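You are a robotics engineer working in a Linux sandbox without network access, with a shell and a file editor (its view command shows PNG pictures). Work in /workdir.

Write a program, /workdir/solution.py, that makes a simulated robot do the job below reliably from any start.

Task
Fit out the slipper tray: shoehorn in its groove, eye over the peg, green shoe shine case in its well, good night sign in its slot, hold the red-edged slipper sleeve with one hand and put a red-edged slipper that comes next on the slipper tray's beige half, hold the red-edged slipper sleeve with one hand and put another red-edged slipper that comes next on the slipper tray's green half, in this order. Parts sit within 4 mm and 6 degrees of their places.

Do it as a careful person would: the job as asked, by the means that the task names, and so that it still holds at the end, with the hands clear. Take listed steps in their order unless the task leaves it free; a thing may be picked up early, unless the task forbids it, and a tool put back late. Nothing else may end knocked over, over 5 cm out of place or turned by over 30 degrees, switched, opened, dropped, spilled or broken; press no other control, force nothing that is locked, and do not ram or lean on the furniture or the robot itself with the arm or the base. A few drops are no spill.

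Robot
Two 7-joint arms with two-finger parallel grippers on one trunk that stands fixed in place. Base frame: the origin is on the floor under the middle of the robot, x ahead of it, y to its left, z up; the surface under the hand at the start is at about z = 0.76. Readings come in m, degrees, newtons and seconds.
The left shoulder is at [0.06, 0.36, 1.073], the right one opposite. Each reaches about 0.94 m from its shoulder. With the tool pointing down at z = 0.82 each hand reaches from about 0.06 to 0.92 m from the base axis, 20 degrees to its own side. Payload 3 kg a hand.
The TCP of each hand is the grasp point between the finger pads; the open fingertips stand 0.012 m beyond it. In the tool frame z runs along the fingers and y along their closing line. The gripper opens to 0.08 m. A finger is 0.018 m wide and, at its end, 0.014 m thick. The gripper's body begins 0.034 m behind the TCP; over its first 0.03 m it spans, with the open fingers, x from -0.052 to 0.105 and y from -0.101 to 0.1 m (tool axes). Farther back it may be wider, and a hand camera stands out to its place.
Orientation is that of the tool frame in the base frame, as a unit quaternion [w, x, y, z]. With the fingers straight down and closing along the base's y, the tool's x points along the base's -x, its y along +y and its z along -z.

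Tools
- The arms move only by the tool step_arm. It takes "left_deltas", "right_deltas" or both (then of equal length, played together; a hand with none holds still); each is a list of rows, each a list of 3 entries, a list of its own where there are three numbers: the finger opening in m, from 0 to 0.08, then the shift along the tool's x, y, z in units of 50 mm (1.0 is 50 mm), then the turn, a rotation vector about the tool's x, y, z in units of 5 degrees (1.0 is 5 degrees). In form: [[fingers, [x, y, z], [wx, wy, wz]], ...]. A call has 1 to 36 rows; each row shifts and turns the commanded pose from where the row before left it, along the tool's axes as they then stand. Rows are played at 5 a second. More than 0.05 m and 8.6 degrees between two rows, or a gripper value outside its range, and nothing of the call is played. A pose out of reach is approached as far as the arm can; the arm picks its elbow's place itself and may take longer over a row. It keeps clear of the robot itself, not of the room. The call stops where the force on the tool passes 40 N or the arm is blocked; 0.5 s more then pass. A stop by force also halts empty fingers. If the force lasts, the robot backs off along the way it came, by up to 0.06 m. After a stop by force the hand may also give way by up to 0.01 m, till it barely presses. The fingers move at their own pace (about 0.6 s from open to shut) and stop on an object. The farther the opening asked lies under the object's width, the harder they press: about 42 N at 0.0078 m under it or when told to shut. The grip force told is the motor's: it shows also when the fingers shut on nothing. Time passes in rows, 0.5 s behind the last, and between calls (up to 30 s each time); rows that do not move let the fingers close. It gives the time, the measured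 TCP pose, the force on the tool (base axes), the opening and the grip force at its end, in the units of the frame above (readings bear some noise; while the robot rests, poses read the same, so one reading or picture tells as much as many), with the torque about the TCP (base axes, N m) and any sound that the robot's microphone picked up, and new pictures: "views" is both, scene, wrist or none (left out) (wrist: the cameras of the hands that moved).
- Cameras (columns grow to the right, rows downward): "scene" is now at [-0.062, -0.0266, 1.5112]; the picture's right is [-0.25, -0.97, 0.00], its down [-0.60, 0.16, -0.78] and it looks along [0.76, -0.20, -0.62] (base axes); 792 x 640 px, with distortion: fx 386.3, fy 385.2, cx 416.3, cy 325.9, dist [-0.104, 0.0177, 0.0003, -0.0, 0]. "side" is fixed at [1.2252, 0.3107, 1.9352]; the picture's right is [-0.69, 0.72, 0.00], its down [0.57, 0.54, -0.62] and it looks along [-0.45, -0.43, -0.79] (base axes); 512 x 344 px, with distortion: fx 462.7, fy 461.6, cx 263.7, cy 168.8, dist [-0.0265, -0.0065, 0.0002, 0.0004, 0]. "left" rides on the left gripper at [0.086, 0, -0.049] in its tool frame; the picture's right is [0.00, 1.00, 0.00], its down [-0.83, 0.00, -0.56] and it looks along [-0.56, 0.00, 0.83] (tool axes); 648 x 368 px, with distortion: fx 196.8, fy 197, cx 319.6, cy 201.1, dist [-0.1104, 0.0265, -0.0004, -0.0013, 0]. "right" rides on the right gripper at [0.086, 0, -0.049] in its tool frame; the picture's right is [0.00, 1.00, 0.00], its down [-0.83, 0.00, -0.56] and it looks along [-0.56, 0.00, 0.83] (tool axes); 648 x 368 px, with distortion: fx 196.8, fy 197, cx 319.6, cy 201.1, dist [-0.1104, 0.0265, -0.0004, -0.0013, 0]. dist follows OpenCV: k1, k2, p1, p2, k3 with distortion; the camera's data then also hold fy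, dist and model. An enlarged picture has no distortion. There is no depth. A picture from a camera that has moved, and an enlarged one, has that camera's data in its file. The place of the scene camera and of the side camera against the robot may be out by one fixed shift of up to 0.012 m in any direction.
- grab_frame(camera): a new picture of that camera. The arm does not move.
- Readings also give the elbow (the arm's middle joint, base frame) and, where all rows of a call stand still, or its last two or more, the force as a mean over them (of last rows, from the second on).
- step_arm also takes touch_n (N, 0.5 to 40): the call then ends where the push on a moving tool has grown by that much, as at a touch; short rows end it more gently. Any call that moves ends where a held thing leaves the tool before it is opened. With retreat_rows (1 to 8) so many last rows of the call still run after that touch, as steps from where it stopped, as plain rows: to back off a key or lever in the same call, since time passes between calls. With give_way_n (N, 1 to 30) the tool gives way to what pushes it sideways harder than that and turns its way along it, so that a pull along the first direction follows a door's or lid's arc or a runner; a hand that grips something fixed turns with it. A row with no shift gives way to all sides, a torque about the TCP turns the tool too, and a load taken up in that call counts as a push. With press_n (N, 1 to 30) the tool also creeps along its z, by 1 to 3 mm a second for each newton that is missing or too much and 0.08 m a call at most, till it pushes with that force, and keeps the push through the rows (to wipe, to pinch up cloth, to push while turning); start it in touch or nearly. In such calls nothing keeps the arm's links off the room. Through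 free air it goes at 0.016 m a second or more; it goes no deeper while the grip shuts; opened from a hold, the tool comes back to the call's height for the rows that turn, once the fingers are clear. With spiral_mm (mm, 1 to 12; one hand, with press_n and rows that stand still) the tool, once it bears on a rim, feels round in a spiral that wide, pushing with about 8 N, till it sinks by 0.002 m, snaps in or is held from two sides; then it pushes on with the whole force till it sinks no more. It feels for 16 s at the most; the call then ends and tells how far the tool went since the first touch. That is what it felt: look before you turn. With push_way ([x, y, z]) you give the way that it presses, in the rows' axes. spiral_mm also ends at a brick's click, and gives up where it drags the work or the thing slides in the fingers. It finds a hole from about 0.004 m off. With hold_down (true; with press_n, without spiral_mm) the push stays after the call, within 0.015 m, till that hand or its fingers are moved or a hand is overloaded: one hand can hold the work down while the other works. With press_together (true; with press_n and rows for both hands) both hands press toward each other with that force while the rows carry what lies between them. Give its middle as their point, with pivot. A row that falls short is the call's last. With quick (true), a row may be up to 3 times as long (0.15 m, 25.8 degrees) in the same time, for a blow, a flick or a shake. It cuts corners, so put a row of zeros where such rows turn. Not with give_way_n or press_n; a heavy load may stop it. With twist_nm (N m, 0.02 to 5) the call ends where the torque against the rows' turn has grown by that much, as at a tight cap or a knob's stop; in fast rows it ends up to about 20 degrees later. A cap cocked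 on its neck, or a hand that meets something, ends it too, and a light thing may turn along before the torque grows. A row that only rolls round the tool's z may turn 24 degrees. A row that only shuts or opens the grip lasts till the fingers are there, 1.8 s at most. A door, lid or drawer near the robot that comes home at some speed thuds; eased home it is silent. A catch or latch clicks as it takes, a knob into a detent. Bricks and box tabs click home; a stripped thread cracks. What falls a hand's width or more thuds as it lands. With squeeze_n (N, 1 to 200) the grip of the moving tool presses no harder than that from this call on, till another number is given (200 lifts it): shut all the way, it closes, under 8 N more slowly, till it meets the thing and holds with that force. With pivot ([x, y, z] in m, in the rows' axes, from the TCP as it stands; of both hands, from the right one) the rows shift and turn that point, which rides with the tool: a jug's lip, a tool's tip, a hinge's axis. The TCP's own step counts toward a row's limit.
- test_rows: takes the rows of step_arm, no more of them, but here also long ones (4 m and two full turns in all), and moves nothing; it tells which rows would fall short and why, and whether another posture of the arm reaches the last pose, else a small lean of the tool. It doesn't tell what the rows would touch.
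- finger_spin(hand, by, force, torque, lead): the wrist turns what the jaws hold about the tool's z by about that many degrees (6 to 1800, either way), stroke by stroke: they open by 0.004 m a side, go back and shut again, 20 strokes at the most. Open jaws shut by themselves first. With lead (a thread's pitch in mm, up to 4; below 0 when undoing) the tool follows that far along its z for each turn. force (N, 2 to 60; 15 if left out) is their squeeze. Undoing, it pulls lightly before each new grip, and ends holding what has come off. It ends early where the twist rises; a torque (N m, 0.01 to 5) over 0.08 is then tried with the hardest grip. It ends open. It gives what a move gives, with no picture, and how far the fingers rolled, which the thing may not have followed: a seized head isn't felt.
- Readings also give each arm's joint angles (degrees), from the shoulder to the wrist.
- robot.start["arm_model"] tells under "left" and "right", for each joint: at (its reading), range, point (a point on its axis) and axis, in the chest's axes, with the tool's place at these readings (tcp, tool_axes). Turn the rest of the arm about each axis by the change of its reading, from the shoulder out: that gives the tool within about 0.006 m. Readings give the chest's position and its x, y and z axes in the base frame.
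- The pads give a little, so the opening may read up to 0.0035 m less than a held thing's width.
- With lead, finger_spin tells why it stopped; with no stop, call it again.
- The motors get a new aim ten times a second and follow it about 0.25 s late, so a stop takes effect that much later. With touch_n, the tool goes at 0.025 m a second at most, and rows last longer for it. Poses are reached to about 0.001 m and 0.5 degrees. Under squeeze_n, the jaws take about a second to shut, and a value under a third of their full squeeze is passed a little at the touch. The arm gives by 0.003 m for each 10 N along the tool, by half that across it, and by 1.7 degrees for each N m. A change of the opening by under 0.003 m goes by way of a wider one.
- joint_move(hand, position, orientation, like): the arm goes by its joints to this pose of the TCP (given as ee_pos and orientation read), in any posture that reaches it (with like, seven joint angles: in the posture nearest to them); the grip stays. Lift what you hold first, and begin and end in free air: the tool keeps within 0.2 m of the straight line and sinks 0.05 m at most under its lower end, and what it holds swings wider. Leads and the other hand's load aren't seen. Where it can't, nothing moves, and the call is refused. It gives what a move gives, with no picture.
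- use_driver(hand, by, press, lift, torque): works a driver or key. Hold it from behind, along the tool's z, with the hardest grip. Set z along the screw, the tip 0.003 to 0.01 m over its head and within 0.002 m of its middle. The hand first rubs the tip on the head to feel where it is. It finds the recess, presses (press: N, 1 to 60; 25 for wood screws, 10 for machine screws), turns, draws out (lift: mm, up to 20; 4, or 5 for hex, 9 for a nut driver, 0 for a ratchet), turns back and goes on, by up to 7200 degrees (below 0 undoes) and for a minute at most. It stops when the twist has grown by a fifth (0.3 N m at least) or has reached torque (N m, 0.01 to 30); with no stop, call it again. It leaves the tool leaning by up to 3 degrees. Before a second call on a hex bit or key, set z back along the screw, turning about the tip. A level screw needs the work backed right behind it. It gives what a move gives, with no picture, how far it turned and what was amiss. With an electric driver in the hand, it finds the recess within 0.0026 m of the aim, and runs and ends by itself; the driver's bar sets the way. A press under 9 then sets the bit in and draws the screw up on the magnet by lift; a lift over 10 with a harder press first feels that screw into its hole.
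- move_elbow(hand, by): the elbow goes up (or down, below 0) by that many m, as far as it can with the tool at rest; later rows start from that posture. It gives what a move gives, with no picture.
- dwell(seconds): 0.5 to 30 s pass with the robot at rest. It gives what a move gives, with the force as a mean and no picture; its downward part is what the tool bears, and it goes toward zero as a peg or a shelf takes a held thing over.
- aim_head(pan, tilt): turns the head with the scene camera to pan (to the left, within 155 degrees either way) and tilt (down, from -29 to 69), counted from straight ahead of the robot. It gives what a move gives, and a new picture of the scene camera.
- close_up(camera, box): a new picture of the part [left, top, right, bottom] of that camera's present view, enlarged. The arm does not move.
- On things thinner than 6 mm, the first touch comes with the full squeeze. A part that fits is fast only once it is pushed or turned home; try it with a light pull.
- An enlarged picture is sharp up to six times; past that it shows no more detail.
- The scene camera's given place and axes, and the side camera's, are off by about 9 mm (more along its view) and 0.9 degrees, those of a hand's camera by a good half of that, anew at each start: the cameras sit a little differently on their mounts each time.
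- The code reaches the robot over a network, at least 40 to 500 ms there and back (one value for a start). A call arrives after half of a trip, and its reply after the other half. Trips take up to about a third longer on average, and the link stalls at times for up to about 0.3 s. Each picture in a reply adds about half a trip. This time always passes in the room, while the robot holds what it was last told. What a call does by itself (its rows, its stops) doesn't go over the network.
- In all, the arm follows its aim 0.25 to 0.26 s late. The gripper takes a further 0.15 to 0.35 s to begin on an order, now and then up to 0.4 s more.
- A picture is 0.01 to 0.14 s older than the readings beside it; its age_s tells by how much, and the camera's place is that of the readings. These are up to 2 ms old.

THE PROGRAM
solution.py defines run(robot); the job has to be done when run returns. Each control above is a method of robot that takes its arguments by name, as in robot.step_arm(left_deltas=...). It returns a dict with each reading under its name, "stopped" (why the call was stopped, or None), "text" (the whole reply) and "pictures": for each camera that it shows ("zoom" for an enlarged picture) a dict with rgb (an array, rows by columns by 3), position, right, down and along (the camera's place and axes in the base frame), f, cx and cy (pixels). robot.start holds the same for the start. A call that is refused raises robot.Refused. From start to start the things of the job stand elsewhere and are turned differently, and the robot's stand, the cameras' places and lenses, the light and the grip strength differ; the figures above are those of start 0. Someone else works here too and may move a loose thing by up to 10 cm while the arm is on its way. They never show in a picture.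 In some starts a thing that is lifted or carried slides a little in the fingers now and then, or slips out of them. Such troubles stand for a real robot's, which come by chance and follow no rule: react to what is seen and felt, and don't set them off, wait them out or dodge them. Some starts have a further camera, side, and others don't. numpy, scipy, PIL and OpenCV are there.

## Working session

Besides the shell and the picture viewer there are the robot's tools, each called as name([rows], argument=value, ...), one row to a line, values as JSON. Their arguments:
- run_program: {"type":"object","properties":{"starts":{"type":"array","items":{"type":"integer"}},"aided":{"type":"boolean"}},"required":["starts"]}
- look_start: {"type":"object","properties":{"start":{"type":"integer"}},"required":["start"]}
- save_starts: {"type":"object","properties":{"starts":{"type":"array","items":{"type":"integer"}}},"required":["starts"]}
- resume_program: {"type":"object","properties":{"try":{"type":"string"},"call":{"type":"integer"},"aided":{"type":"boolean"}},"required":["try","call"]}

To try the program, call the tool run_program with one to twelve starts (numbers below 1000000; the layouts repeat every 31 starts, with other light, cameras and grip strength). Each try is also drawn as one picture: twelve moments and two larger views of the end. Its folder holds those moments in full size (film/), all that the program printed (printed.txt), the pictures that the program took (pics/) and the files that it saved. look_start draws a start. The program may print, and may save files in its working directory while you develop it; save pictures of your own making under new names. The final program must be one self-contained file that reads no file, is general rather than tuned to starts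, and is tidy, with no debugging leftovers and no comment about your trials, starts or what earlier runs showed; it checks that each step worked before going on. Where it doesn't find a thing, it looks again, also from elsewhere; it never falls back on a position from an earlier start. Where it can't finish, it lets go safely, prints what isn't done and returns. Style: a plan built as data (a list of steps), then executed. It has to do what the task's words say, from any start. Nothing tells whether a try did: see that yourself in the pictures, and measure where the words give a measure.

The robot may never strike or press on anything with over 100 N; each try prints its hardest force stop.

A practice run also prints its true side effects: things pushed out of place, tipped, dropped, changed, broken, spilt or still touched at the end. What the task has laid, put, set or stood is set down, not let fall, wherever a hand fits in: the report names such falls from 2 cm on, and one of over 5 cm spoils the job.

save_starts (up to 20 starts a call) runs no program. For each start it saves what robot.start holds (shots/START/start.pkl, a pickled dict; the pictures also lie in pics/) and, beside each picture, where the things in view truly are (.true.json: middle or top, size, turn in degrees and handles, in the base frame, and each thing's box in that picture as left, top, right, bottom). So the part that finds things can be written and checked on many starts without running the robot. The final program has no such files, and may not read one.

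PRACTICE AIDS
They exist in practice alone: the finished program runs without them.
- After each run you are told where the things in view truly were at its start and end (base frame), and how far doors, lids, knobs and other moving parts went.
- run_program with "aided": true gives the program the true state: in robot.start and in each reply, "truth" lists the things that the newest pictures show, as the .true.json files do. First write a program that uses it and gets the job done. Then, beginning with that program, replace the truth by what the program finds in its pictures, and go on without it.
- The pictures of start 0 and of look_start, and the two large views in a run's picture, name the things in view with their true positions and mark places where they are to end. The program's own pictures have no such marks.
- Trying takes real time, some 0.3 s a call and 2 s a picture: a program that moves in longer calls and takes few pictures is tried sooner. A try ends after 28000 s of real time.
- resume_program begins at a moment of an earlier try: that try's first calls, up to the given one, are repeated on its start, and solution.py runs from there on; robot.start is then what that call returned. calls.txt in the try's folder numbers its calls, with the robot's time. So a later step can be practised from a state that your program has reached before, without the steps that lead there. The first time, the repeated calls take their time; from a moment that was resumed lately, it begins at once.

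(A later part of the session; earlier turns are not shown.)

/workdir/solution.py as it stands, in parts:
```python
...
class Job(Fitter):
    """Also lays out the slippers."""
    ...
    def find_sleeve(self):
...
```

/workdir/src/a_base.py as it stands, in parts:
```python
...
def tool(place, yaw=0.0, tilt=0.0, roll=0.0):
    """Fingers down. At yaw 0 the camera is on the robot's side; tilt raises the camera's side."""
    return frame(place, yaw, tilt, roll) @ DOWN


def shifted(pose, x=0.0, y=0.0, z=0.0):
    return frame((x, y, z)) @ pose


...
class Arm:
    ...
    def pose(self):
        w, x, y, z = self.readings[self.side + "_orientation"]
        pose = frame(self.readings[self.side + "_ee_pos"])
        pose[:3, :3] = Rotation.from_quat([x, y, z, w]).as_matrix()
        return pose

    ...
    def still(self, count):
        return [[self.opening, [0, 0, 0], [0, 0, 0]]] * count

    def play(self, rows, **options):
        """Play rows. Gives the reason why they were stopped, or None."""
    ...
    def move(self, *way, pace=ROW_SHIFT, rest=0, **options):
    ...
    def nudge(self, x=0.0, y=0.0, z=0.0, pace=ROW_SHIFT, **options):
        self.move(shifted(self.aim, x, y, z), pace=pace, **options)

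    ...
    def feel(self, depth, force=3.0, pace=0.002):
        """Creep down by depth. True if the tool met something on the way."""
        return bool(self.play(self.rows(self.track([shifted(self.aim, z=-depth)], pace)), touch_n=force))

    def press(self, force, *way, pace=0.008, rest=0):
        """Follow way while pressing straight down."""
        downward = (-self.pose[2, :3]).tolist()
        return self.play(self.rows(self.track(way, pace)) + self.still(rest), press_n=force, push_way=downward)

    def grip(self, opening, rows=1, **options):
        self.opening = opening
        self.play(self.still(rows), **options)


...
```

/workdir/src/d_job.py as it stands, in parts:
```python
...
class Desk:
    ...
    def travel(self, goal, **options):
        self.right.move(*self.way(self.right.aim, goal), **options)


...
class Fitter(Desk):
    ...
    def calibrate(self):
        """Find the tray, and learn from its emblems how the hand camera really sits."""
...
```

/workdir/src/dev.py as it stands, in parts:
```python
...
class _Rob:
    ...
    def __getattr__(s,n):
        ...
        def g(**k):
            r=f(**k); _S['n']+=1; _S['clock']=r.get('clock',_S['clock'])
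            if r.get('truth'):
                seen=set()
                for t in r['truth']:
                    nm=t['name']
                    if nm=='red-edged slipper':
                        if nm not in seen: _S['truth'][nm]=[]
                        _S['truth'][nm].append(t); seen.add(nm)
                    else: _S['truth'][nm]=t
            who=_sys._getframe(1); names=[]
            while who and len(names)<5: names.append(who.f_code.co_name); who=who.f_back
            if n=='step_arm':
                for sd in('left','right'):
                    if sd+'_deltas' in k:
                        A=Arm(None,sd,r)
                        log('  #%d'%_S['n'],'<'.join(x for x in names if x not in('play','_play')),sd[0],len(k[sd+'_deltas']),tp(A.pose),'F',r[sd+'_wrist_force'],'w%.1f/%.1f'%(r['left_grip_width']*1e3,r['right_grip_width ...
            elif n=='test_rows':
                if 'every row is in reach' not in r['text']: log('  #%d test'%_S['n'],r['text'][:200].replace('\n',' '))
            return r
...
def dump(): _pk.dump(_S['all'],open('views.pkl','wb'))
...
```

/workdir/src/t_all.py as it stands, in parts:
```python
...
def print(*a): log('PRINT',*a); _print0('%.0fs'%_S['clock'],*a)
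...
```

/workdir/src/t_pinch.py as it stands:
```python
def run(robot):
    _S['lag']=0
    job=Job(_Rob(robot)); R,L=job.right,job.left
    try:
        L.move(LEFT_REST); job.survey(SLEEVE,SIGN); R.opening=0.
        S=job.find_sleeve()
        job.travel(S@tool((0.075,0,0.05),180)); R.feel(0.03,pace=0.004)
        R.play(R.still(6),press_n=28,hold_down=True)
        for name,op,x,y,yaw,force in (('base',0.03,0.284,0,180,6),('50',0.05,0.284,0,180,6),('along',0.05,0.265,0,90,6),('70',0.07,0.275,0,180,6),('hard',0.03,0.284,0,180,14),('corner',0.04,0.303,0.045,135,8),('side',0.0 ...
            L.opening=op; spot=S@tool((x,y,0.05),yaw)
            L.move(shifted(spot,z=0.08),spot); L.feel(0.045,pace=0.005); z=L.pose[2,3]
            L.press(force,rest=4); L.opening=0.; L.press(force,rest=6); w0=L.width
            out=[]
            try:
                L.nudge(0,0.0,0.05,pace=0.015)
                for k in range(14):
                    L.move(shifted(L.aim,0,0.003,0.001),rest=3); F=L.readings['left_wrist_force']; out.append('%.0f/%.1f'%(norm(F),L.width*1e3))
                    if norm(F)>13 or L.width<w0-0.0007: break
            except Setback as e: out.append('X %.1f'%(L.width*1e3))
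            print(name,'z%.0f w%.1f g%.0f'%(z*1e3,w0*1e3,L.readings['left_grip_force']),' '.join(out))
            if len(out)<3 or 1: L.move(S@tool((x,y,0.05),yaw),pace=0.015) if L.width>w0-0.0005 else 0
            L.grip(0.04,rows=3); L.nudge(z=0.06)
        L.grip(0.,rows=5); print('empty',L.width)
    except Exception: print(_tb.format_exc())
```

run_program(starts=[18,14], aided=true)

```text
start 18: the program ran to its end; ended at 70 s after 32 calls; force stops 0; side effects: turndown sleeve is still touched; picture: runs/028_start18/film.png
truly, at the start (base frame, m): shoehorn middle [0.556, -0.119, 0.768], turned -171.0 degrees; shoe shine case middle [0.601, -0.33, 0.773], turned 72.0 degrees; good night sign middle [0.638, -0.186, 0.792], turned -106.0 degrees; red-edged slipper middle [0.59, 0.145, 0.764]; red-edged slipper sleeve middle [0.59, 0.124, 0.769]; slipper tray's beige half top [0.89, -0.274, 0.765], turned -90.0 degrees; red-edged slipper middle [0.59, 0.146, 0.773]; slipper tray's green half top [0.759, -0.274, 0.765], turned -90.0 degrees; coaster middle [0.76, 0.195, 0.763], turned -90.0 degrees; coaster middle [0.76, 0.32, 0.763], turned -90.0 degrees; sponge middle [0.755, 0.03, 0.776]; sign holder middle [0.638, -0.186, 0.767], turned -106.0 degrees; wooden tray middle [0.99, 0.165, 0.791], turned -90.0 degrees
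truly, at the end (base frame, m): shoehorn middle [0.556, -0.119, 0.768], turned -171.0 degrees; shoe shine case middle [0.601, -0.33, 0.773], turned 72.0 degrees; good night sign middle [0.638, -0.186, 0.792], turned -106.0 degrees; red-edged slipper middle [0.594, 0.149, 0.764]; red-edged slipper sleeve middle [0.593, 0.127, 0.771]; slipper tray's beige half top [0.89, -0.274, 0.765], turned -90.0 degrees; red-edged slipper middle [0.594, 0.15, 0.773]; slipper tray's green half top [0.759, -0.274, 0.765], turned -90.0 degrees; sponge middle [0.755, 0.03, 0.776]; coaster middle [0.76, 0.195, 0.763], turned -90.0 degrees; sign holder middle [0.638, -0.186, 0.767], turned -106.0 degrees; coaster middle [0.76, 0.32, 0.763], turned -90.0 degrees; slipper tray middle [0.834, -0.25, 0.775], turned -90.0 degrees; wooden tray middle [0.99, 0.165, 0.791], turned -90.0 degrees
base z791 w1.4 g32 10/1.4 12/1.4 14/1.4
50 z791 w1.8 g0 4/1.9 4/1.9 4/1.9 3/1.6 X 1.0
Traceback (most recent call last):
  File "solution.py", line 1347, in run
    L.move(shifted(spot,z=0.08),spot); L.feel(0.045,pace=0.005); z=L.pose[2,3]
    ~~~~~~^^^^^^^^^^^^^^^^^^^^^^^^^^^
  File "solution.py", line 161, in move
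    raise Setback(f"the {self.side} arm did not arrive: {stopped or 'out of reach'}")
<run_path>.Setback: the left arm did not arrive: stopped in row 31 (right hand): the arm was blocked; the commanded pose is now the measured one

start 14: the program ran to its end; ended at 69 s after 30 calls; force stops 0; side effects: turndown sleeve is still touched; picture: runs/028_start14/film.png
truly, at the start (base frame, m): shoehorn middle [0.488, -0.075, 0.768], turned 0.0 degrees; shoe shine case middle [0.546, -0.014, 0.773], turned 5.0 degrees; good night sign middle [0.614, -0.085, 0.792], turned -103.0 degrees; red-edged slipper middle [0.59, 0.246, 0.773]; red-edged slipper sleeve middle [0.59, 0.224, 0.769]; slipper tray's beige half top [0.89, -0.174, 0.765], turned -90.0 degrees; red-edged slipper middle [0.59, 0.245, 0.764]; slipper tray's green half top [0.759, -0.174, 0.765], turned -90.0 degrees; sign holder middle [0.614, -0.085, 0.767], turned -103.0 degrees; coaster middle [0.76, 0.295, 0.763], turned -90.0 degrees; sponge middle [0.755, 0.13, 0.776]; coaster middle [0.76, 0.42, 0.763], turned -90.0 degrees; slipper sleeve middle [0.774, -0.509, 0.769]; slipper tray middle [0.834, -0.15, 0.775], turned -90.0 degrees; grey-edged slipper middle [0.776, -0.53, 0.776]; grey-edged slipper middle [0.774, -0.53, 0.764]
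truly, at the end (base frame, m): shoehorn middle [0.488, -0.075, 0.768], turned 0.0 degrees; shoe shine case middle [0.546, -0.014, 0.773], turned 5.0 degrees; good night sign middle [0.614, -0.085, 0.792], turned -103.0 degrees; red-edged slipper middle [0.592, 0.25, 0.773]; red-edged slipper sleeve middle [0.592, 0.229, 0.77]; slipper tray's beige half top [0.89, -0.174, 0.765], turned -90.0 degrees; red-edged slipper middle [0.593, 0.249, 0.765]; slipper tray's green half top [0.759, -0.174, 0.765], turned -90.0 degrees; sponge middle [0.755, 0.13, 0.776]; coaster middle [0.76, 0.295, 0.763], turned -90.0 degrees; coaster middle [0.76, 0.42, 0.763], turned -90.0 degrees; sign holder middle [0.614, -0.085, 0.767], turned -103.0 degrees; slipper tray middle [0.834, -0.15, 0.775], turned -90.0 degrees; wooden tray middle [0.99, 0.265, 0.791], turned -90.0 degrees
base z790 w2.0 g0 X 1.1
50 z790 w1.7 g32 11/1.7 12/1.7 15/1.7
Traceback (most recent call last):
  File "solution.py", line 1347, in run
    L.move(shifted(spot,z=0.08),spot); L.feel(0.045,pace=0.005); z=L.pose[2,3]
    ~~~~~~^^^^^^^^^^^^^^^^^^^^^^^^^^^
  File "solution.py", line 161, in move
    raise Setback(f"the {self.side} arm did not arrive: {stopped or 'out of reach'}")
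<run_path>.Setback: the left arm did not arrive: stopped in row 32 (right hand): the arm was blocked (hand on the other arm); the commanded pose is now the measured one
```

```bash
cd /workdir; python3 - <<'E'
f='src/t_pinch.py'; s=open(f).read()
a=s.index("for name,op"); b=s.index("\n",a)
s=s[:a]+"for name,op,x,y,yaw,force in 2*(('50hard',0.05,0.284,0,180,14),('70',0.07,0.28,0,180,7),('30hard',0.03,0.284,0,180,14),('50 x295',0.05,0.296,0,180,7),('50 x272',0.05,0.272,0,180,7),('corner',0.04,0.305,0.04,180,8)):"+s[b:]
s=s.replace("S@tool((0.075,0,0.05),180)","S@tool((0.06,0,0.05),180)").replace("range(14)","range(10)").replace("norm(F)>13","norm(F)>9")
s=s.replace("w0=L.width\n","w0=L.width; g0=L.readings['left_grip_force']\n").replace("L.readings['left_grip_force']),' '","g0),' '").replace("out.append('%.0f/%.1f'%(norm(F),L.width*1e3))","out.append('%.0f'%norm(F))")
open(f,'w').write(s)
f='src/dev.py'; s=open(f).read()
s=s.replace("'w%.1f/%.1f'%(r['left_grip_width']*1e3,r['right_grip_width']*1e3),","'w%.1f/%.1f g%.0f/%.0f'%(r['left_grip_width']*1e3,r['right_grip_width']*1e3,r['left_grip_force'],r['right_grip_force']),")
open(f,'w').write(s)
E
cat src/a_base.py src/b_sight.py src/c_things.py src/d_job.py src/e_*.py src/dev.py src/t_pinch.py > solution.py; python3 -c "
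import os; os.chdir('/tmp'); exec(open('/workdir/solution.py').read())"
```

```text
(no output)
```

run_program(starts=[18,14], aided=true)

```text
start 18: the program ran to its end; ended at 318 s after 175 calls; force stops 1, the hardest at 40 N; side effects: none; picture: runs/029_start18/film.png
truly, at the start (base frame, m): shoehorn middle [0.556, -0.119, 0.768], turned -171.0 degrees; shoe shine case middle [0.601, -0.33, 0.773], turned 72.0 degrees; good night sign middle [0.638, -0.186, 0.792], turned -106.0 degrees; red-edged slipper middle [0.59, 0.145, 0.764]; red-edged slipper sleeve middle [0.59, 0.124, 0.769]; slipper tray's beige half top [0.89, -0.274, 0.765], turned -90.0 degrees; red-edged slipper middle [0.59, 0.146, 0.773]; slipper tray's green half top [0.759, -0.274, 0.765], turned -90.0 degrees; coaster middle [0.76, 0.195, 0.763], turned -90.0 degrees; coaster middle [0.76, 0.32, 0.763], turned -90.0 degrees; sponge middle [0.755, 0.03, 0.776]; sign holder middle [0.638, -0.186, 0.767], turned -106.0 degrees; wooden tray middle [0.99, 0.165, 0.791], turned -90.0 degrees
truly, at the end (base frame, m): shoehorn middle [0.556, -0.119, 0.768], turned -171.0 degrees; shoe shine case middle [0.601, -0.33, 0.773], turned 72.0 degrees; good night sign middle [0.638, -0.186, 0.792], turned -106.0 degrees; red-edged slipper middle [0.565, 0.194, 0.764]; red-edged slipper sleeve middle [0.567, 0.185, 0.774]; slipper tray's beige half top [0.89, -0.274, 0.765], turned -90.0 degrees; red-edged slipper middle [0.565, 0.193, 0.773]; slipper tray's green half top [0.759, -0.274, 0.765], turned -90.0 degrees; sponge middle [0.755, 0.03, 0.776]; sign holder middle [0.638, -0.186, 0.767], turned -106.0 degrees; coaster middle [0.76, 0.32, 0.763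], turned -90.0 degrees; coaster middle [0.76, 0.195, 0.763], turned -90.0 degrees; slipper tray middle [0.834, -0.25, 0.775], turned -90.0 degrees; wooden tray middle [0.99, 0.165, 0.791], turned -90.0 degrees
50hard z791 w2.0 g32 X 2.0
70 z790 w1.4 g32 2 1 1 1 1 1 1 0 1 1
30hard z791 w2.7 g4 1
50 x295 z791 w1.9 g28 1 0 0 1 1 0 1 1 1 1
50 x272 z791 w4.4 g5 1
corner z791 w0.2 g24 1 1 0 1 1 1 1 1 1 1
50hard z791 w2.6 g8 1
70 z791 w2.0 g6 1 1 1 1 1 1 2 1 1 1
30hard z792 w4.0 g4 1
50 x295 z791 w1.9 g10 1 2 1 0 1 0 1 1 1 1
50 x272 z792 w1.9 g32 1 0 1 1 1 1 0 1 1 1
corner z792 w0.0 g25 1 1 1 1 1 0 1 1 1 1
empty 0.0002

start 14: the program ran to its end; ended at 23 s after 11 calls; force stops 0; side effects: none; picture: runs/029_start14/film.png
truly, at the start (base frame, m): shoehorn middle [0.488, -0.075, 0.768], turned 0.0 degrees; shoe shine case middle [0.546, -0.014, 0.773], turned 5.0 degrees; good night sign middle [0.614, -0.085, 0.792], turned -103.0 degrees; red-edged slipper middle [0.59, 0.246, 0.773]; red-edged slipper sleeve middle [0.59, 0.224, 0.769]; slipper tray's beige half top [0.89, -0.174, 0.765], turned -90.0 degrees; red-edged slipper middle [0.59, 0.245, 0.764]; slipper tray's green half top [0.759, -0.174, 0.765], turned -90.0 degrees; sign holder middle [0.614, -0.085, 0.767], turned -103.0 degrees; coaster middle [0.76, 0.295, 0.763], turned -90.0 degrees; sponge middle [0.755, 0.13, 0.776]; coaster middle [0.76, 0.42, 0.763], turned -90.0 degrees; slipper sleeve middle [0.774, -0.509, 0.769]; slipper tray middle [0.834, -0.15, 0.775], turned -90.0 degrees; grey-edged slipper middle [0.776, -0.53, 0.776]; grey-edged slipper middle [0.774, -0.53, 0.764]
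truly, at the end (base frame, m): shoehorn middle [0.488, -0.075, 0.768], turned 0.0 degrees; shoe shine case middle [0.546, -0.014, 0.773], turned 5.0 degrees; good night sign middle [0.614, -0.085, 0.792], turned -103.0 degrees; red-edged slipper middle [0.59, 0.246, 0.773]; red-edged slipper sleeve middle [0.59, 0.224, 0.769]; slipper tray's beige half top [0.89, -0.174, 0.765], turned -90.0 degrees; red-edged slipper middle [0.59, 0.245, 0.764]; slipper tray's green half top [0.759, -0.174, 0.765], turned -90.0 degrees; slipper tray middle [0.834, -0.15, 0.775], turned -90.0 degrees; sign holder middle [0.614, -0.085, 0.767], turned -103.0 degrees; slipper sleeve middle [0.774, -0.509, 0.769]; grey-edged slipper middle [0.776, -0.53, 0.776]; grey-edged slipper middle [0.774, -0.53, 0.764]; lid middle [1.1, -0.37, 0.931], turned -110.0 degrees; coaster middle [0.76, 0.42, 0.763], turned -90.0 degrees; lid middle [1.105, -0.44, 0.931], turned -95.0 degrees
Traceback (most recent call last):
  File "solution.py", line 1341, in run
    L.move(LEFT_REST); job.survey(SLEEVE,SIGN); R.opening=0.
                       ~~~~~~~~~~^^^^^^^^^^^^^
  File "solution.py", line 692, in survey
    raise Setback(f"the {things[0].name} is nowhere to be seen")
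<run_path>.Setback: the slipper sleeve is nowhere to be seen
```

```bash
cd /workdir; cat > src/t_pinch.py <<'E'
def run(robot):
    _S['lag']=0
    job=Job(_Rob(robot)); R,L=job.right,job.left
    try:
        job.calibrate(); R.opening=0.
        S=job.find_sleeve()
        job.travel(S@tool((0.06,0,0.05),180)); R.feel(0.03,pace=0.004)
        for name,op,x,y,yaw,force in 3*(('30',0.03,0.284,0,180,6),('50',0.05,0.284,0,180,6),('50hard',0.05,0.284,0,180,12),('70',0.07,0.28,0,180,6)):
            R.play(R.still(6),press_n=28,hold_down=True)
            L.opening=op; spot=S@tool((x,y,0.05),yaw)
            L.move(shifted(spot,z=0.03),spot); L.feel(0.045,pace=0.005); z=L.pose[2,3]; t=_S['clock']
            L.press(force,rest=4); L.opening=0.; L.press(force,rest=6); w0=L.width; g0=L.readings['left_grip_force']; t=_S['clock']-t
            L.grip(0.,rows=5); w1=L.width; g1=L.readings['left_grip_force']
            out=[]
            try:
                L.nudge(0,-0.016,0.04,pace=0.015); out.append('[%.1f]'%(L.width*1e3))
                for k in range(14):
                    L.move(shifted(L.aim,0,0.0025,0.001),rest=3); F=L.readings['left_wrist_force']; out.append('%.0f'%norm(F))
                    if norm(F)>8 or L.readings['left_grip_force']<5: break
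            except Setback as e: out.append('X')
            print(name,'z%.0f t%.0f w%.1f g%.0f w%.1f g%.0f'%(z*1e3,t,w0*1e3,g0,w1*1e3,g1),' '.join(out),'w%.1f g%.0f'%(L.width*1e3,L.readings['left_grip_force']))
            L.move(S@tool((x-0.008,y,0.05),yaw),pace=0.015)
            L.grip(0.04,rows=3); L.nudge(z=0.04)
    except Exception: print(_tb.format_exc())
    dump()
E
cat src/a_base.py src/b_sight.py src/c_things.py src/d_job.py src/e_*.py src/dev.py src/t_pinch.py > solution.py; python3 -c "
import os; os.chdir('/tmp'); exec(open('/workdir/solution.py').read())"
```

```text
(no output)
```

run_program(starts=[18,14], aided=true)

```text
start 18: the program ran to its end; ended at 91 s after 41 calls; force stops 2, the hardest at 43 N; side effects: turndown sleeve is still touched; picture: runs/030_start18/film.png
truly, at the start (base frame, m): shoehorn middle [0.556, -0.119, 0.768], turned -171.0 degrees; shoe shine case middle [0.601, -0.33, 0.773], turned 72.0 degrees; good night sign middle [0.638, -0.186, 0.792], turned -106.0 degrees; red-edged slipper middle [0.59, 0.145, 0.764]; red-edged slipper sleeve middle [0.59, 0.124, 0.769]; slipper tray's beige half top [0.89, -0.274, 0.765], turned -90.0 degrees; red-edged slipper middle [0.59, 0.146, 0.773]; slipper tray's green half top [0.759, -0.274, 0.765], turned -90.0 degrees; coaster middle [0.76, 0.195, 0.763], turned -90.0 degrees; coaster middle [0.76, 0.32, 0.763], turned -90.0 degrees; sponge middle [0.755, 0.03, 0.776]; sign holder middle [0.638, -0.186, 0.767], turned -106.0 degrees; wooden tray middle [0.99, 0.165, 0.791], turned -90.0 degrees
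truly, at the end (base frame, m): shoehorn middle [0.556, -0.119, 0.768], turned -171.0 degrees; shoe shine case middle [0.601, -0.33, 0.773], turned 72.0 degrees; good night sign middle [0.638, -0.186, 0.792], turned -106.0 degrees; red-edged slipper middle [0.589, 0.145, 0.779]; red-edged slipper sleeve middle [0.59, 0.124, 0.783]; slipper tray's beige half top [0.89, -0.274, 0.765], turned -90.0 degrees; red-edged slipper middle [0.588, 0.145, 0.787]; slipper tray's green half top [0.759, -0.274, 0.765], turned -90.0 degrees; sponge middle [0.755, 0.03, 0.776]; coaster middle [0.76, 0.195, 0.763], turned -90.0 degrees; coaster middle [0.76, 0.32, 0.763], turned -90.0 degrees; sign holder middle [0.638, -0.186, 0.767], turned -106.0 degrees; slipper tray middle [0.834, -0.25, 0.775], turned -90.0 degrees; wooden tray middle [0.99, 0.165, 0.791], turned -90.0 degrees
30 z791 t8 w1.7 g8 w1.7 g8 [1.7] 1 1 1 2 4 4 6 8 w1.7 g8
50 z791 t8 w3.3 g4 w3.3 g4 X w1.5 g32
Traceback (most recent call last):
  File "solution.py", line 1358, in run
    L.move(S@tool((x-0.008,y,0.05),yaw),pace=0.015)
    ~~~~~~^^^^^^^^^^^^^^^^^^^^^^^^^^^^^^^^^^^^^^^^^
  File "solution.py", line 161, in move
    raise Setback(f"the {self.side} arm did not arrive: {stopped or 'out of reach'}")
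<run_path>.Setback: the left arm did not arrive: stopped in row 1 (left hand): the force on the tool passed its limit at 43 N (the readings are from after the stop); the commanded pose is now the measured one

start 14: the program ran to its end; ended at 373 s after 208 calls; force stops 0; side effects: turndown sleeve is still touched; picture: runs/030_start14/film.png
truly, at the start (base frame, m): shoehorn middle [0.488, -0.075, 0.768], turned 0.0 degrees; shoe shine case middle [0.546, -0.014, 0.773], turned 5.0 degrees; good night sign middle [0.614, -0.085, 0.792], turned -103.0 degrees; red-edged slipper middle [0.59, 0.246, 0.773]; red-edged slipper sleeve middle [0.59, 0.224, 0.769]; slipper tray's beige half top [0.89, -0.174, 0.765], turned -90.0 degrees; red-edged slipper middle [0.59, 0.245, 0.764]; slipper tray's green half top [0.759, -0.174, 0.765], turned -90.0 degrees; sign holder middle [0.614, -0.085, 0.767], turned -103.0 degrees; coaster middle [0.76, 0.295, 0.763], turned -90.0 degrees; sponge middle [0.755, 0.13, 0.776]; coaster middle [0.76, 0.42, 0.763], turned -90.0 degrees; slipper sleeve middle [0.774, -0.509, 0.769]; slipper tray middle [0.834, -0.15, 0.775], turned -90.0 degrees; grey-edged slipper middle [0.776, -0.53, 0.776]; grey-edged slipper middle [0.774, -0.53, 0.764]
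truly, at the end (base frame, m): shoehorn middle [0.488, -0.075, 0.768], turned 0.0 degrees; shoe shine case middle [0.546, -0.014, 0.773], turned 5.0 degrees; good night sign middle [0.614, -0.085, 0.792], turned -103.0 degrees; red-edged slipper middle [0.592, 0.251, 0.773]; red-edged slipper sleeve middle [0.592, 0.229, 0.77]; slipper tray's beige half top [0.89, -0.174, 0.765], turned -90.0 degrees; red-edged slipper middle [0.593, 0.25, 0.765]; slipper tray's green half top [0.759, -0.174, 0.765], turned -90.0 degrees; sponge middle [0.755, 0.13, 0.776]; coaster middle [0.76, 0.295, 0.763], turned -90.0 degrees; coaster middle [0.76, 0.42, 0.763], turned -90.0 degrees; sign holder middle [0.614, -0.085, 0.767], turned -103.0 degrees; slipper tray middle [0.834, -0.15, 0.775], turned -90.0 degrees; wooden tray middle [0.99, 0.265, 0.791], turned -90.0 degrees
30 z791 t8 w2.0 g4 w2.0 g4 [1.5] 1 w1.5 g4
50 z790 t8 w2.3 g4 w2.3 g4 [1.6] 1 0 2 2 4 6 9 w1.6 g32
50hard z791 t6 w1.7 g32 w1.7 g32 [1.7] 3 2 2 1 3 6 7 10 w1.7 g32
70 z790 t6 w1.8 g32 w1.8 g32 [1.8] 3 1 0 1 4 6 9 w1.8 g32
30 z791 t5 w1.8 g32 w1.8 g32 [1.8] 3 2 1 2 3 6 9 w1.8 g32
50 z791 t5 w1.8 g32 w1.8 g32 [1.8] 3 2 1 2 4 6 9 w1.8 g32
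50hard z790 t8 w5.7 g3 w5.7 g3 X w0.2 g25
70 z790 t5 w2.0 g32 w2.0 g32 [2.0] 3 2 1 2 4 6 10 w2.0 g32
30 z791 t5 w1.8 g32 w1.8 g32 [1.8] 3 1 1 2 4 5 9 w1.8 g32
50 z791 t5 w1.7 g32 w1.7 g32 [1.7] 4 1 1 1 3 6 9 w1.7 g32
50hard z791 t5 w1.8 g32 w1.8 g32 [1.8] 4 3 0 2 5 6 8 8 w1.8 g32
70 z791 t6 w1.7 g32 w1.7 g32 [1.7] 3 1 0 2 4 6 9 w1.7 g32
```

```bash
cd /workdir && ls -la src tools && wc -l src/*.py && cat src/a_base.py
```

```text
src:
total 108
drwxr-xr-x  2 agent agent  4096 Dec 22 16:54 .
drwxr-xr-x 10 agent agent  4096 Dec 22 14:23 ..
-rw-r--r--  1 agent agent  7501 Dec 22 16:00 a_base.py
-rw-r--r--  1 agent agent 14652 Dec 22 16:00 b_sight.py
-rw-r--r--  1 agent agent  7565 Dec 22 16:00 c_things.py
-rw-r--r--  1 agent agent 18125 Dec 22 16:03 d_job.py
-rw-r--r--  1 agent agent  4552 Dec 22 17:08 dev.py
-rw-r--r--  1 agent agent   477 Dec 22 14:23 dev_head.py
-rw-r--r--  1 agent agent 12250 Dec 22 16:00 e_slippers.py
-rw-r--r--  1 agent agent  2939 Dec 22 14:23 exp_data.py
-rw-r--r--  1 agent agent   902 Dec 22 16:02 t_all.py
-rw-r--r--  1 agent agent   697 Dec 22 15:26 t_lat.py
-rw-r--r--  1 agent agent  1539 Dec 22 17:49 t_pinch.py
-rw-r--r--  1 agent agent   669 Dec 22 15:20 t_rigid.py
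-rw-r--r--  1 agent agent  2742 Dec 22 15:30 t_slip.py

tools:
total 112
drwxr-xr-x  2 agent agent 4096 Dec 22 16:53 .
drwxr-xr-x 10 agent agent 4096 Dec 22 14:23 ..
-rwxr-xr-x  1 agent agent  211 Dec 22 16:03 b.sh
-rw-r--r--  1 agent agent 1766 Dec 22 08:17 cal1.py
-rw-r--r--  1 agent agent 1768 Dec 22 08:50 cal2.py
-rw-r--r--  1 agent agent  266 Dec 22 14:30 dat.py
-rw-r--r--  1 agent agent 1898 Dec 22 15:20 dv.py
-rw-r--r--  1 agent agent 2074 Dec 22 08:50 fit_parts.py
-rw-r--r--  1 agent agent  924 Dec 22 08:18 fit_tray.py
-rw-r--r--  1 agent agent 3033 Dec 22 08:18 geo.py
-rw-r--r--  1 agent agent 2139 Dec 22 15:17 gf.py
-rw-r--r--  1 agent agent  786 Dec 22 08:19 k1.py
-rw-r--r--  1 agent agent 1459 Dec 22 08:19 kin.py
-rwxr-xr-x  1 agent agent  395 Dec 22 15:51 l.sh
-rwxr-xr-x  1 agent agent  237 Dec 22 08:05 last.sh
-rwxr-xr-x  1 agent agent  279 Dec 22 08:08 lastn.sh
-rw-r--r--  1 agent agent  784 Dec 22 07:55 mont.py
-rwxr-xr-x  1 agent agent  486 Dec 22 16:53 s.sh
-rw-r--r--  1 agent agent 3452 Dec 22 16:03 smoke.py
-rw-r--r--  1 agent agent  562 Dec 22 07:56 summ.py
-rw-r--r--  1 agent agent 1441 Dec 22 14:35 t1.py
-rw-r--r--  1 agent agent  318 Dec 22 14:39 t2.py
-rw-r--r--  1 agent agent 3522 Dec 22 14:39 t3.py
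-rw-r--r--  1 agent agent 1026 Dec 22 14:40 t4.py
-rw-r--r--  1 agent agent 1375 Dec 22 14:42 t5.py
-rw-r--r--  1 agent agent 1194 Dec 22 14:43 t6.py
-rw-r--r--  1 agent agent 1098 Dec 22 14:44 t7.py
-rw-r--r--  1 agent agent 1766 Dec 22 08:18 tri.py
  197 src/a_base.py
  287 src/b_sight.py
  136 src/c_things.py
  365 src/d_job.py
   83 src/dev.py
    9 src/dev_head.py
  268 src/e_slippers.py
   39 src/exp_data.py
   24 src/t_all.py
   12 src/t_lat.py
   25 src/t_pinch.py
   15 src/t_rigid.py
   41 src/t_slip.py
 1501 total
"""Fit out the slipper tray: shoehorn, shoe shine case, good night sign and two slippers.

Poses are 4x4 matrices in the base frame, lengths are in metres and angles in degrees.
The right hand looks and places; the left hand holds the slipper sleeve.
"""
from dataclasses import dataclass
from itertools import product

import cv2
import numpy as np
from numpy.linalg import inv, norm
from scipy.interpolate import CubicSpline
from scipy.optimize import least_squares
from scipy.spatial.transform import Rotation


class Setback(Exception):
    """A step did not go as planned."""


# ---------------------------------------------------------------- poses

def frame(place=(0, 0, 0), yaw=0.0, tilt=0.0, roll=0.0):
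    pose = np.eye(4)
    pose[:3, :3] = Rotation.from_euler("ZYX", [yaw, tilt, roll], degrees=True).as_matrix()
    pose[:3, 3] = place
    return pose


def twist(shift_and_turn):
    """The pose for a shift and a rotation vector in radians."""
    pose = np.eye(4)
    pose[:3, :3] = Rotation.from_rotvec(shift_and_turn[3:]).as_matrix()
    pose[:3, 3] = shift_and_turn[:3]
    return pose


DOWN = np.diag([-1.0, 1.0, -1.0, 1.0])


def tool(place, yaw=0.0, tilt=0.0, roll=0.0):
    """Fingers down. At yaw 0 the camera is on the robot's side; tilt raises the camera's side."""
    return frame(place, yaw, tilt, roll) @ DOWN


def shifted(pose, x=0.0, y=0.0, z=0.0):
    return frame((x, y, z)) @ pose


def at_height(pose, z):
    return shifted(pose, z=z - pose[2, 3])


def carry(pose, points):
    return np.asarray(points, float) @ pose[:3, :3].T + pose[:3, 3]


def heading(pose):
    return np.degrees(np.arctan2(pose[1, 0], pose[0, 0]))


def turn_of(pose):
    return Rotation.from_matrix(pose[:3, :3]).as_rotvec(degrees=True)


def apart(a, b):
    """Distance and angle between two poses."""
    step = inv(a) @ b
    return norm(step[:3, 3]), norm(turn_of(step))


def tool_angles(pose):
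    """Yaw, tilt and roll of a tool pose, with the yaw unwound as the wrist has to take it."""
    yaw, tilt, roll = Rotation.from_matrix((pose @ DOWN)[:3, :3]).as_euler("ZYX", degrees=True)
    return np.array([(yaw + 125) % 360 - 125, tilt, roll])


# ---------------------------------------------------------------- arms

ROW_SHIFT, ROW_TURN, CALL_ROWS = 0.047, 8.2, 36
TIP = 0.0125
WIDE_OPEN = 0.08
SHOULDERS = {"left": (0.06, 0.36, 1.073), "right": (0.06, -0.36, 1.073)}
WRIST_BEHIND, WRIST_ASIDE, ARM_LENGTH = 0.207, 0.088, 0.719


def between(start, goal, pace=ROW_SHIFT):
    """Tool poses along the straight leg from start to goal, none farther apart than pace."""
    first = np.r_[start[:3, 3], tool_angles(start)]
    leg = np.r_[goal[:3, 3], tool_angles(goal)] - first
    count = int(max(norm(leg[:3]) / pace, (np.hypot(*leg[3:5]) + abs(leg[5])) / ROW_TURN)) + 1
    return [tool(point[:3], *point[3:]) for point in np.linspace(first, first + leg, count + 1)[1:]]


class Arm:
    """One arm and its latest readings. Rows count from its aim, which the tool follows within a millimetre."""

    def __init__(self, robot, side, readings):
        self.robot, self.side, self.readings = robot, side, readings
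        self.opening = WIDE_OPEN
        self.aim = self.pose

    @property
    def pose(self):
        w, x, y, z = self.readings[self.side + "_orientation"]
        pose = frame(self.readings[self.side + "_ee_pos"])
        pose[:3, :3] = Rotation.from_quat([x, y, z, w]).as_matrix()
        return pose

    @property
    def width(self):
        return self.readings[self.side + "_grip_width"]

    def spare_reach(self, pose):
        """How much farther the arm could stretch with the tool at pose."""
        wrist = pose[:3, 3] - WRIST_BEHIND * pose[:3, 2] - SHOULDERS[self.side]
        return ARM_LENGTH - np.hypot(norm(np.cross(wrist, pose[:3, 2])) - WRIST_ASIDE, wrist @ pose[:3, 2])

    def track(self, way, pace=ROW_SHIFT):
        poses = [self.aim]
        for goal in way:
            poses += between(poses[-1], goal, pace)
        return poses

    def rows(self, track):
        steps = [inv(a) @ b for a, b in zip(track, track[1:])]
        return [[self.opening, (step[:3, 3] / 0.05).tolist(), (turn_of(step) / 5).tolist()] for step in steps]

    def still(self, count):
        return [[self.opening, [0, 0, 0], [0, 0, 0]]] * count

    def play(self, rows, **options):
        """Play rows. Gives the reason why they were stopped, or None."""
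        for first in range(0, len(rows), CALL_ROWS):
            piece = rows[first:first + CALL_ROWS]
            reply = self.robot.step_arm(**{self.side + "_deltas": piece}, **options)
            self.readings.update(reply)
            for _, shift, turn in piece:
                self.aim = self.aim @ twist(np.r_[np.multiply(shift, 0.05), np.radians(turn) * 5])
            lag = inv(self.aim) @ self.pose
            lost = reply["stopped"] or "press_n" in options or norm(lag[:3, 3]) > 0.004
            self.aim = self.pose if lost else self.aim @ twist(0.3 * np.r_[lag[:3, 3], np.radians(turn_of(lag))])
            if reply["stopped"]:
                return reply["stopped"]
        return None

    def can(self, *way):
        """Whether the joints allow the way."""
        track = self.track(way)
        stride = (len(track) - 1) // (CALL_ROWS - 1) + 1
        rows = self.rows(track[:-1:stride] + track[-1:])
        return "every row is in reach" in self.robot.test_rows(**{self.side + "_deltas": rows})["text"]

    def move(self, *way, pace=ROW_SHIFT, rest=0, **options):
        track = self.track(way, pace)
        for first in range(0, len(track) - 1, CALL_ROWS - rest):
            piece = track[first:first + CALL_ROWS - rest + 1]
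            stopped = self.play(self.rows(piece) + self.still(rest), **options)
            distance, angle = apart(self.pose, piece[-1])
            if stopped or distance > 0.008 or angle > 4:
                raise Setback(f"the {self.side} arm did not arrive: {stopped or 'out of reach'}")

    def nudge(self, x=0.0, y=0.0, z=0.0, pace=ROW_SHIFT, **options):
        self.move(shifted(self.aim, x, y, z), pace=pace, **options)

    def trim(self, goal):
        """Take out the last millimetre or two to goal."""
        for _ in range(2):
            miss = (goal - self.pose)[:3, 3]
            if norm(miss) > 0.0008:
                self.nudge(*(0.8 * miss))

    def feel(self, depth, force=3.0, pace=0.002):
        """Creep down by depth. True if the tool met something on the way."""
        return bool(self.play(self.rows(self.track([shifted(self.aim, z=-depth)], pace)), touch_n=force))

    def press(self, force, *way, pace=0.008, rest=0):
        """Follow way while pressing straight down."""
        downward = (-self.pose[2, :3]).tolist()
        return self.play(self.rows(self.track(way, pace)) + self.still(rest), press_n=force, push_way=downward)

    def grip(self, opening, rows=1, **options):
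        self.opening = opening
        self.play(self.still(rows), **options)


# ---------------------------------------------------------------- the hand camera

CAMERA_IN_TOOL = tool((0, 0, 0))
CAMERA_IN_TOOL[:3] = np.array([[0, -0.8268, -0.5625, 0.086], [1, 0, 0, 0], [0, -0.5625, 0.8268, -0.049]])
PLUMB = 34.2


def looking(point, distance, yaw=0.0, tilt=PLUMB):
    """The tool pose from which the hand camera faces point; at the tilt PLUMB it looks straight down."""
    turned = tool((0, 0, 0), yaw, tilt)
    return shifted(turned, *(np.asarray(point) - carry(turned @ CAMERA_IN_TOOL, (0, 0, distance))))
```

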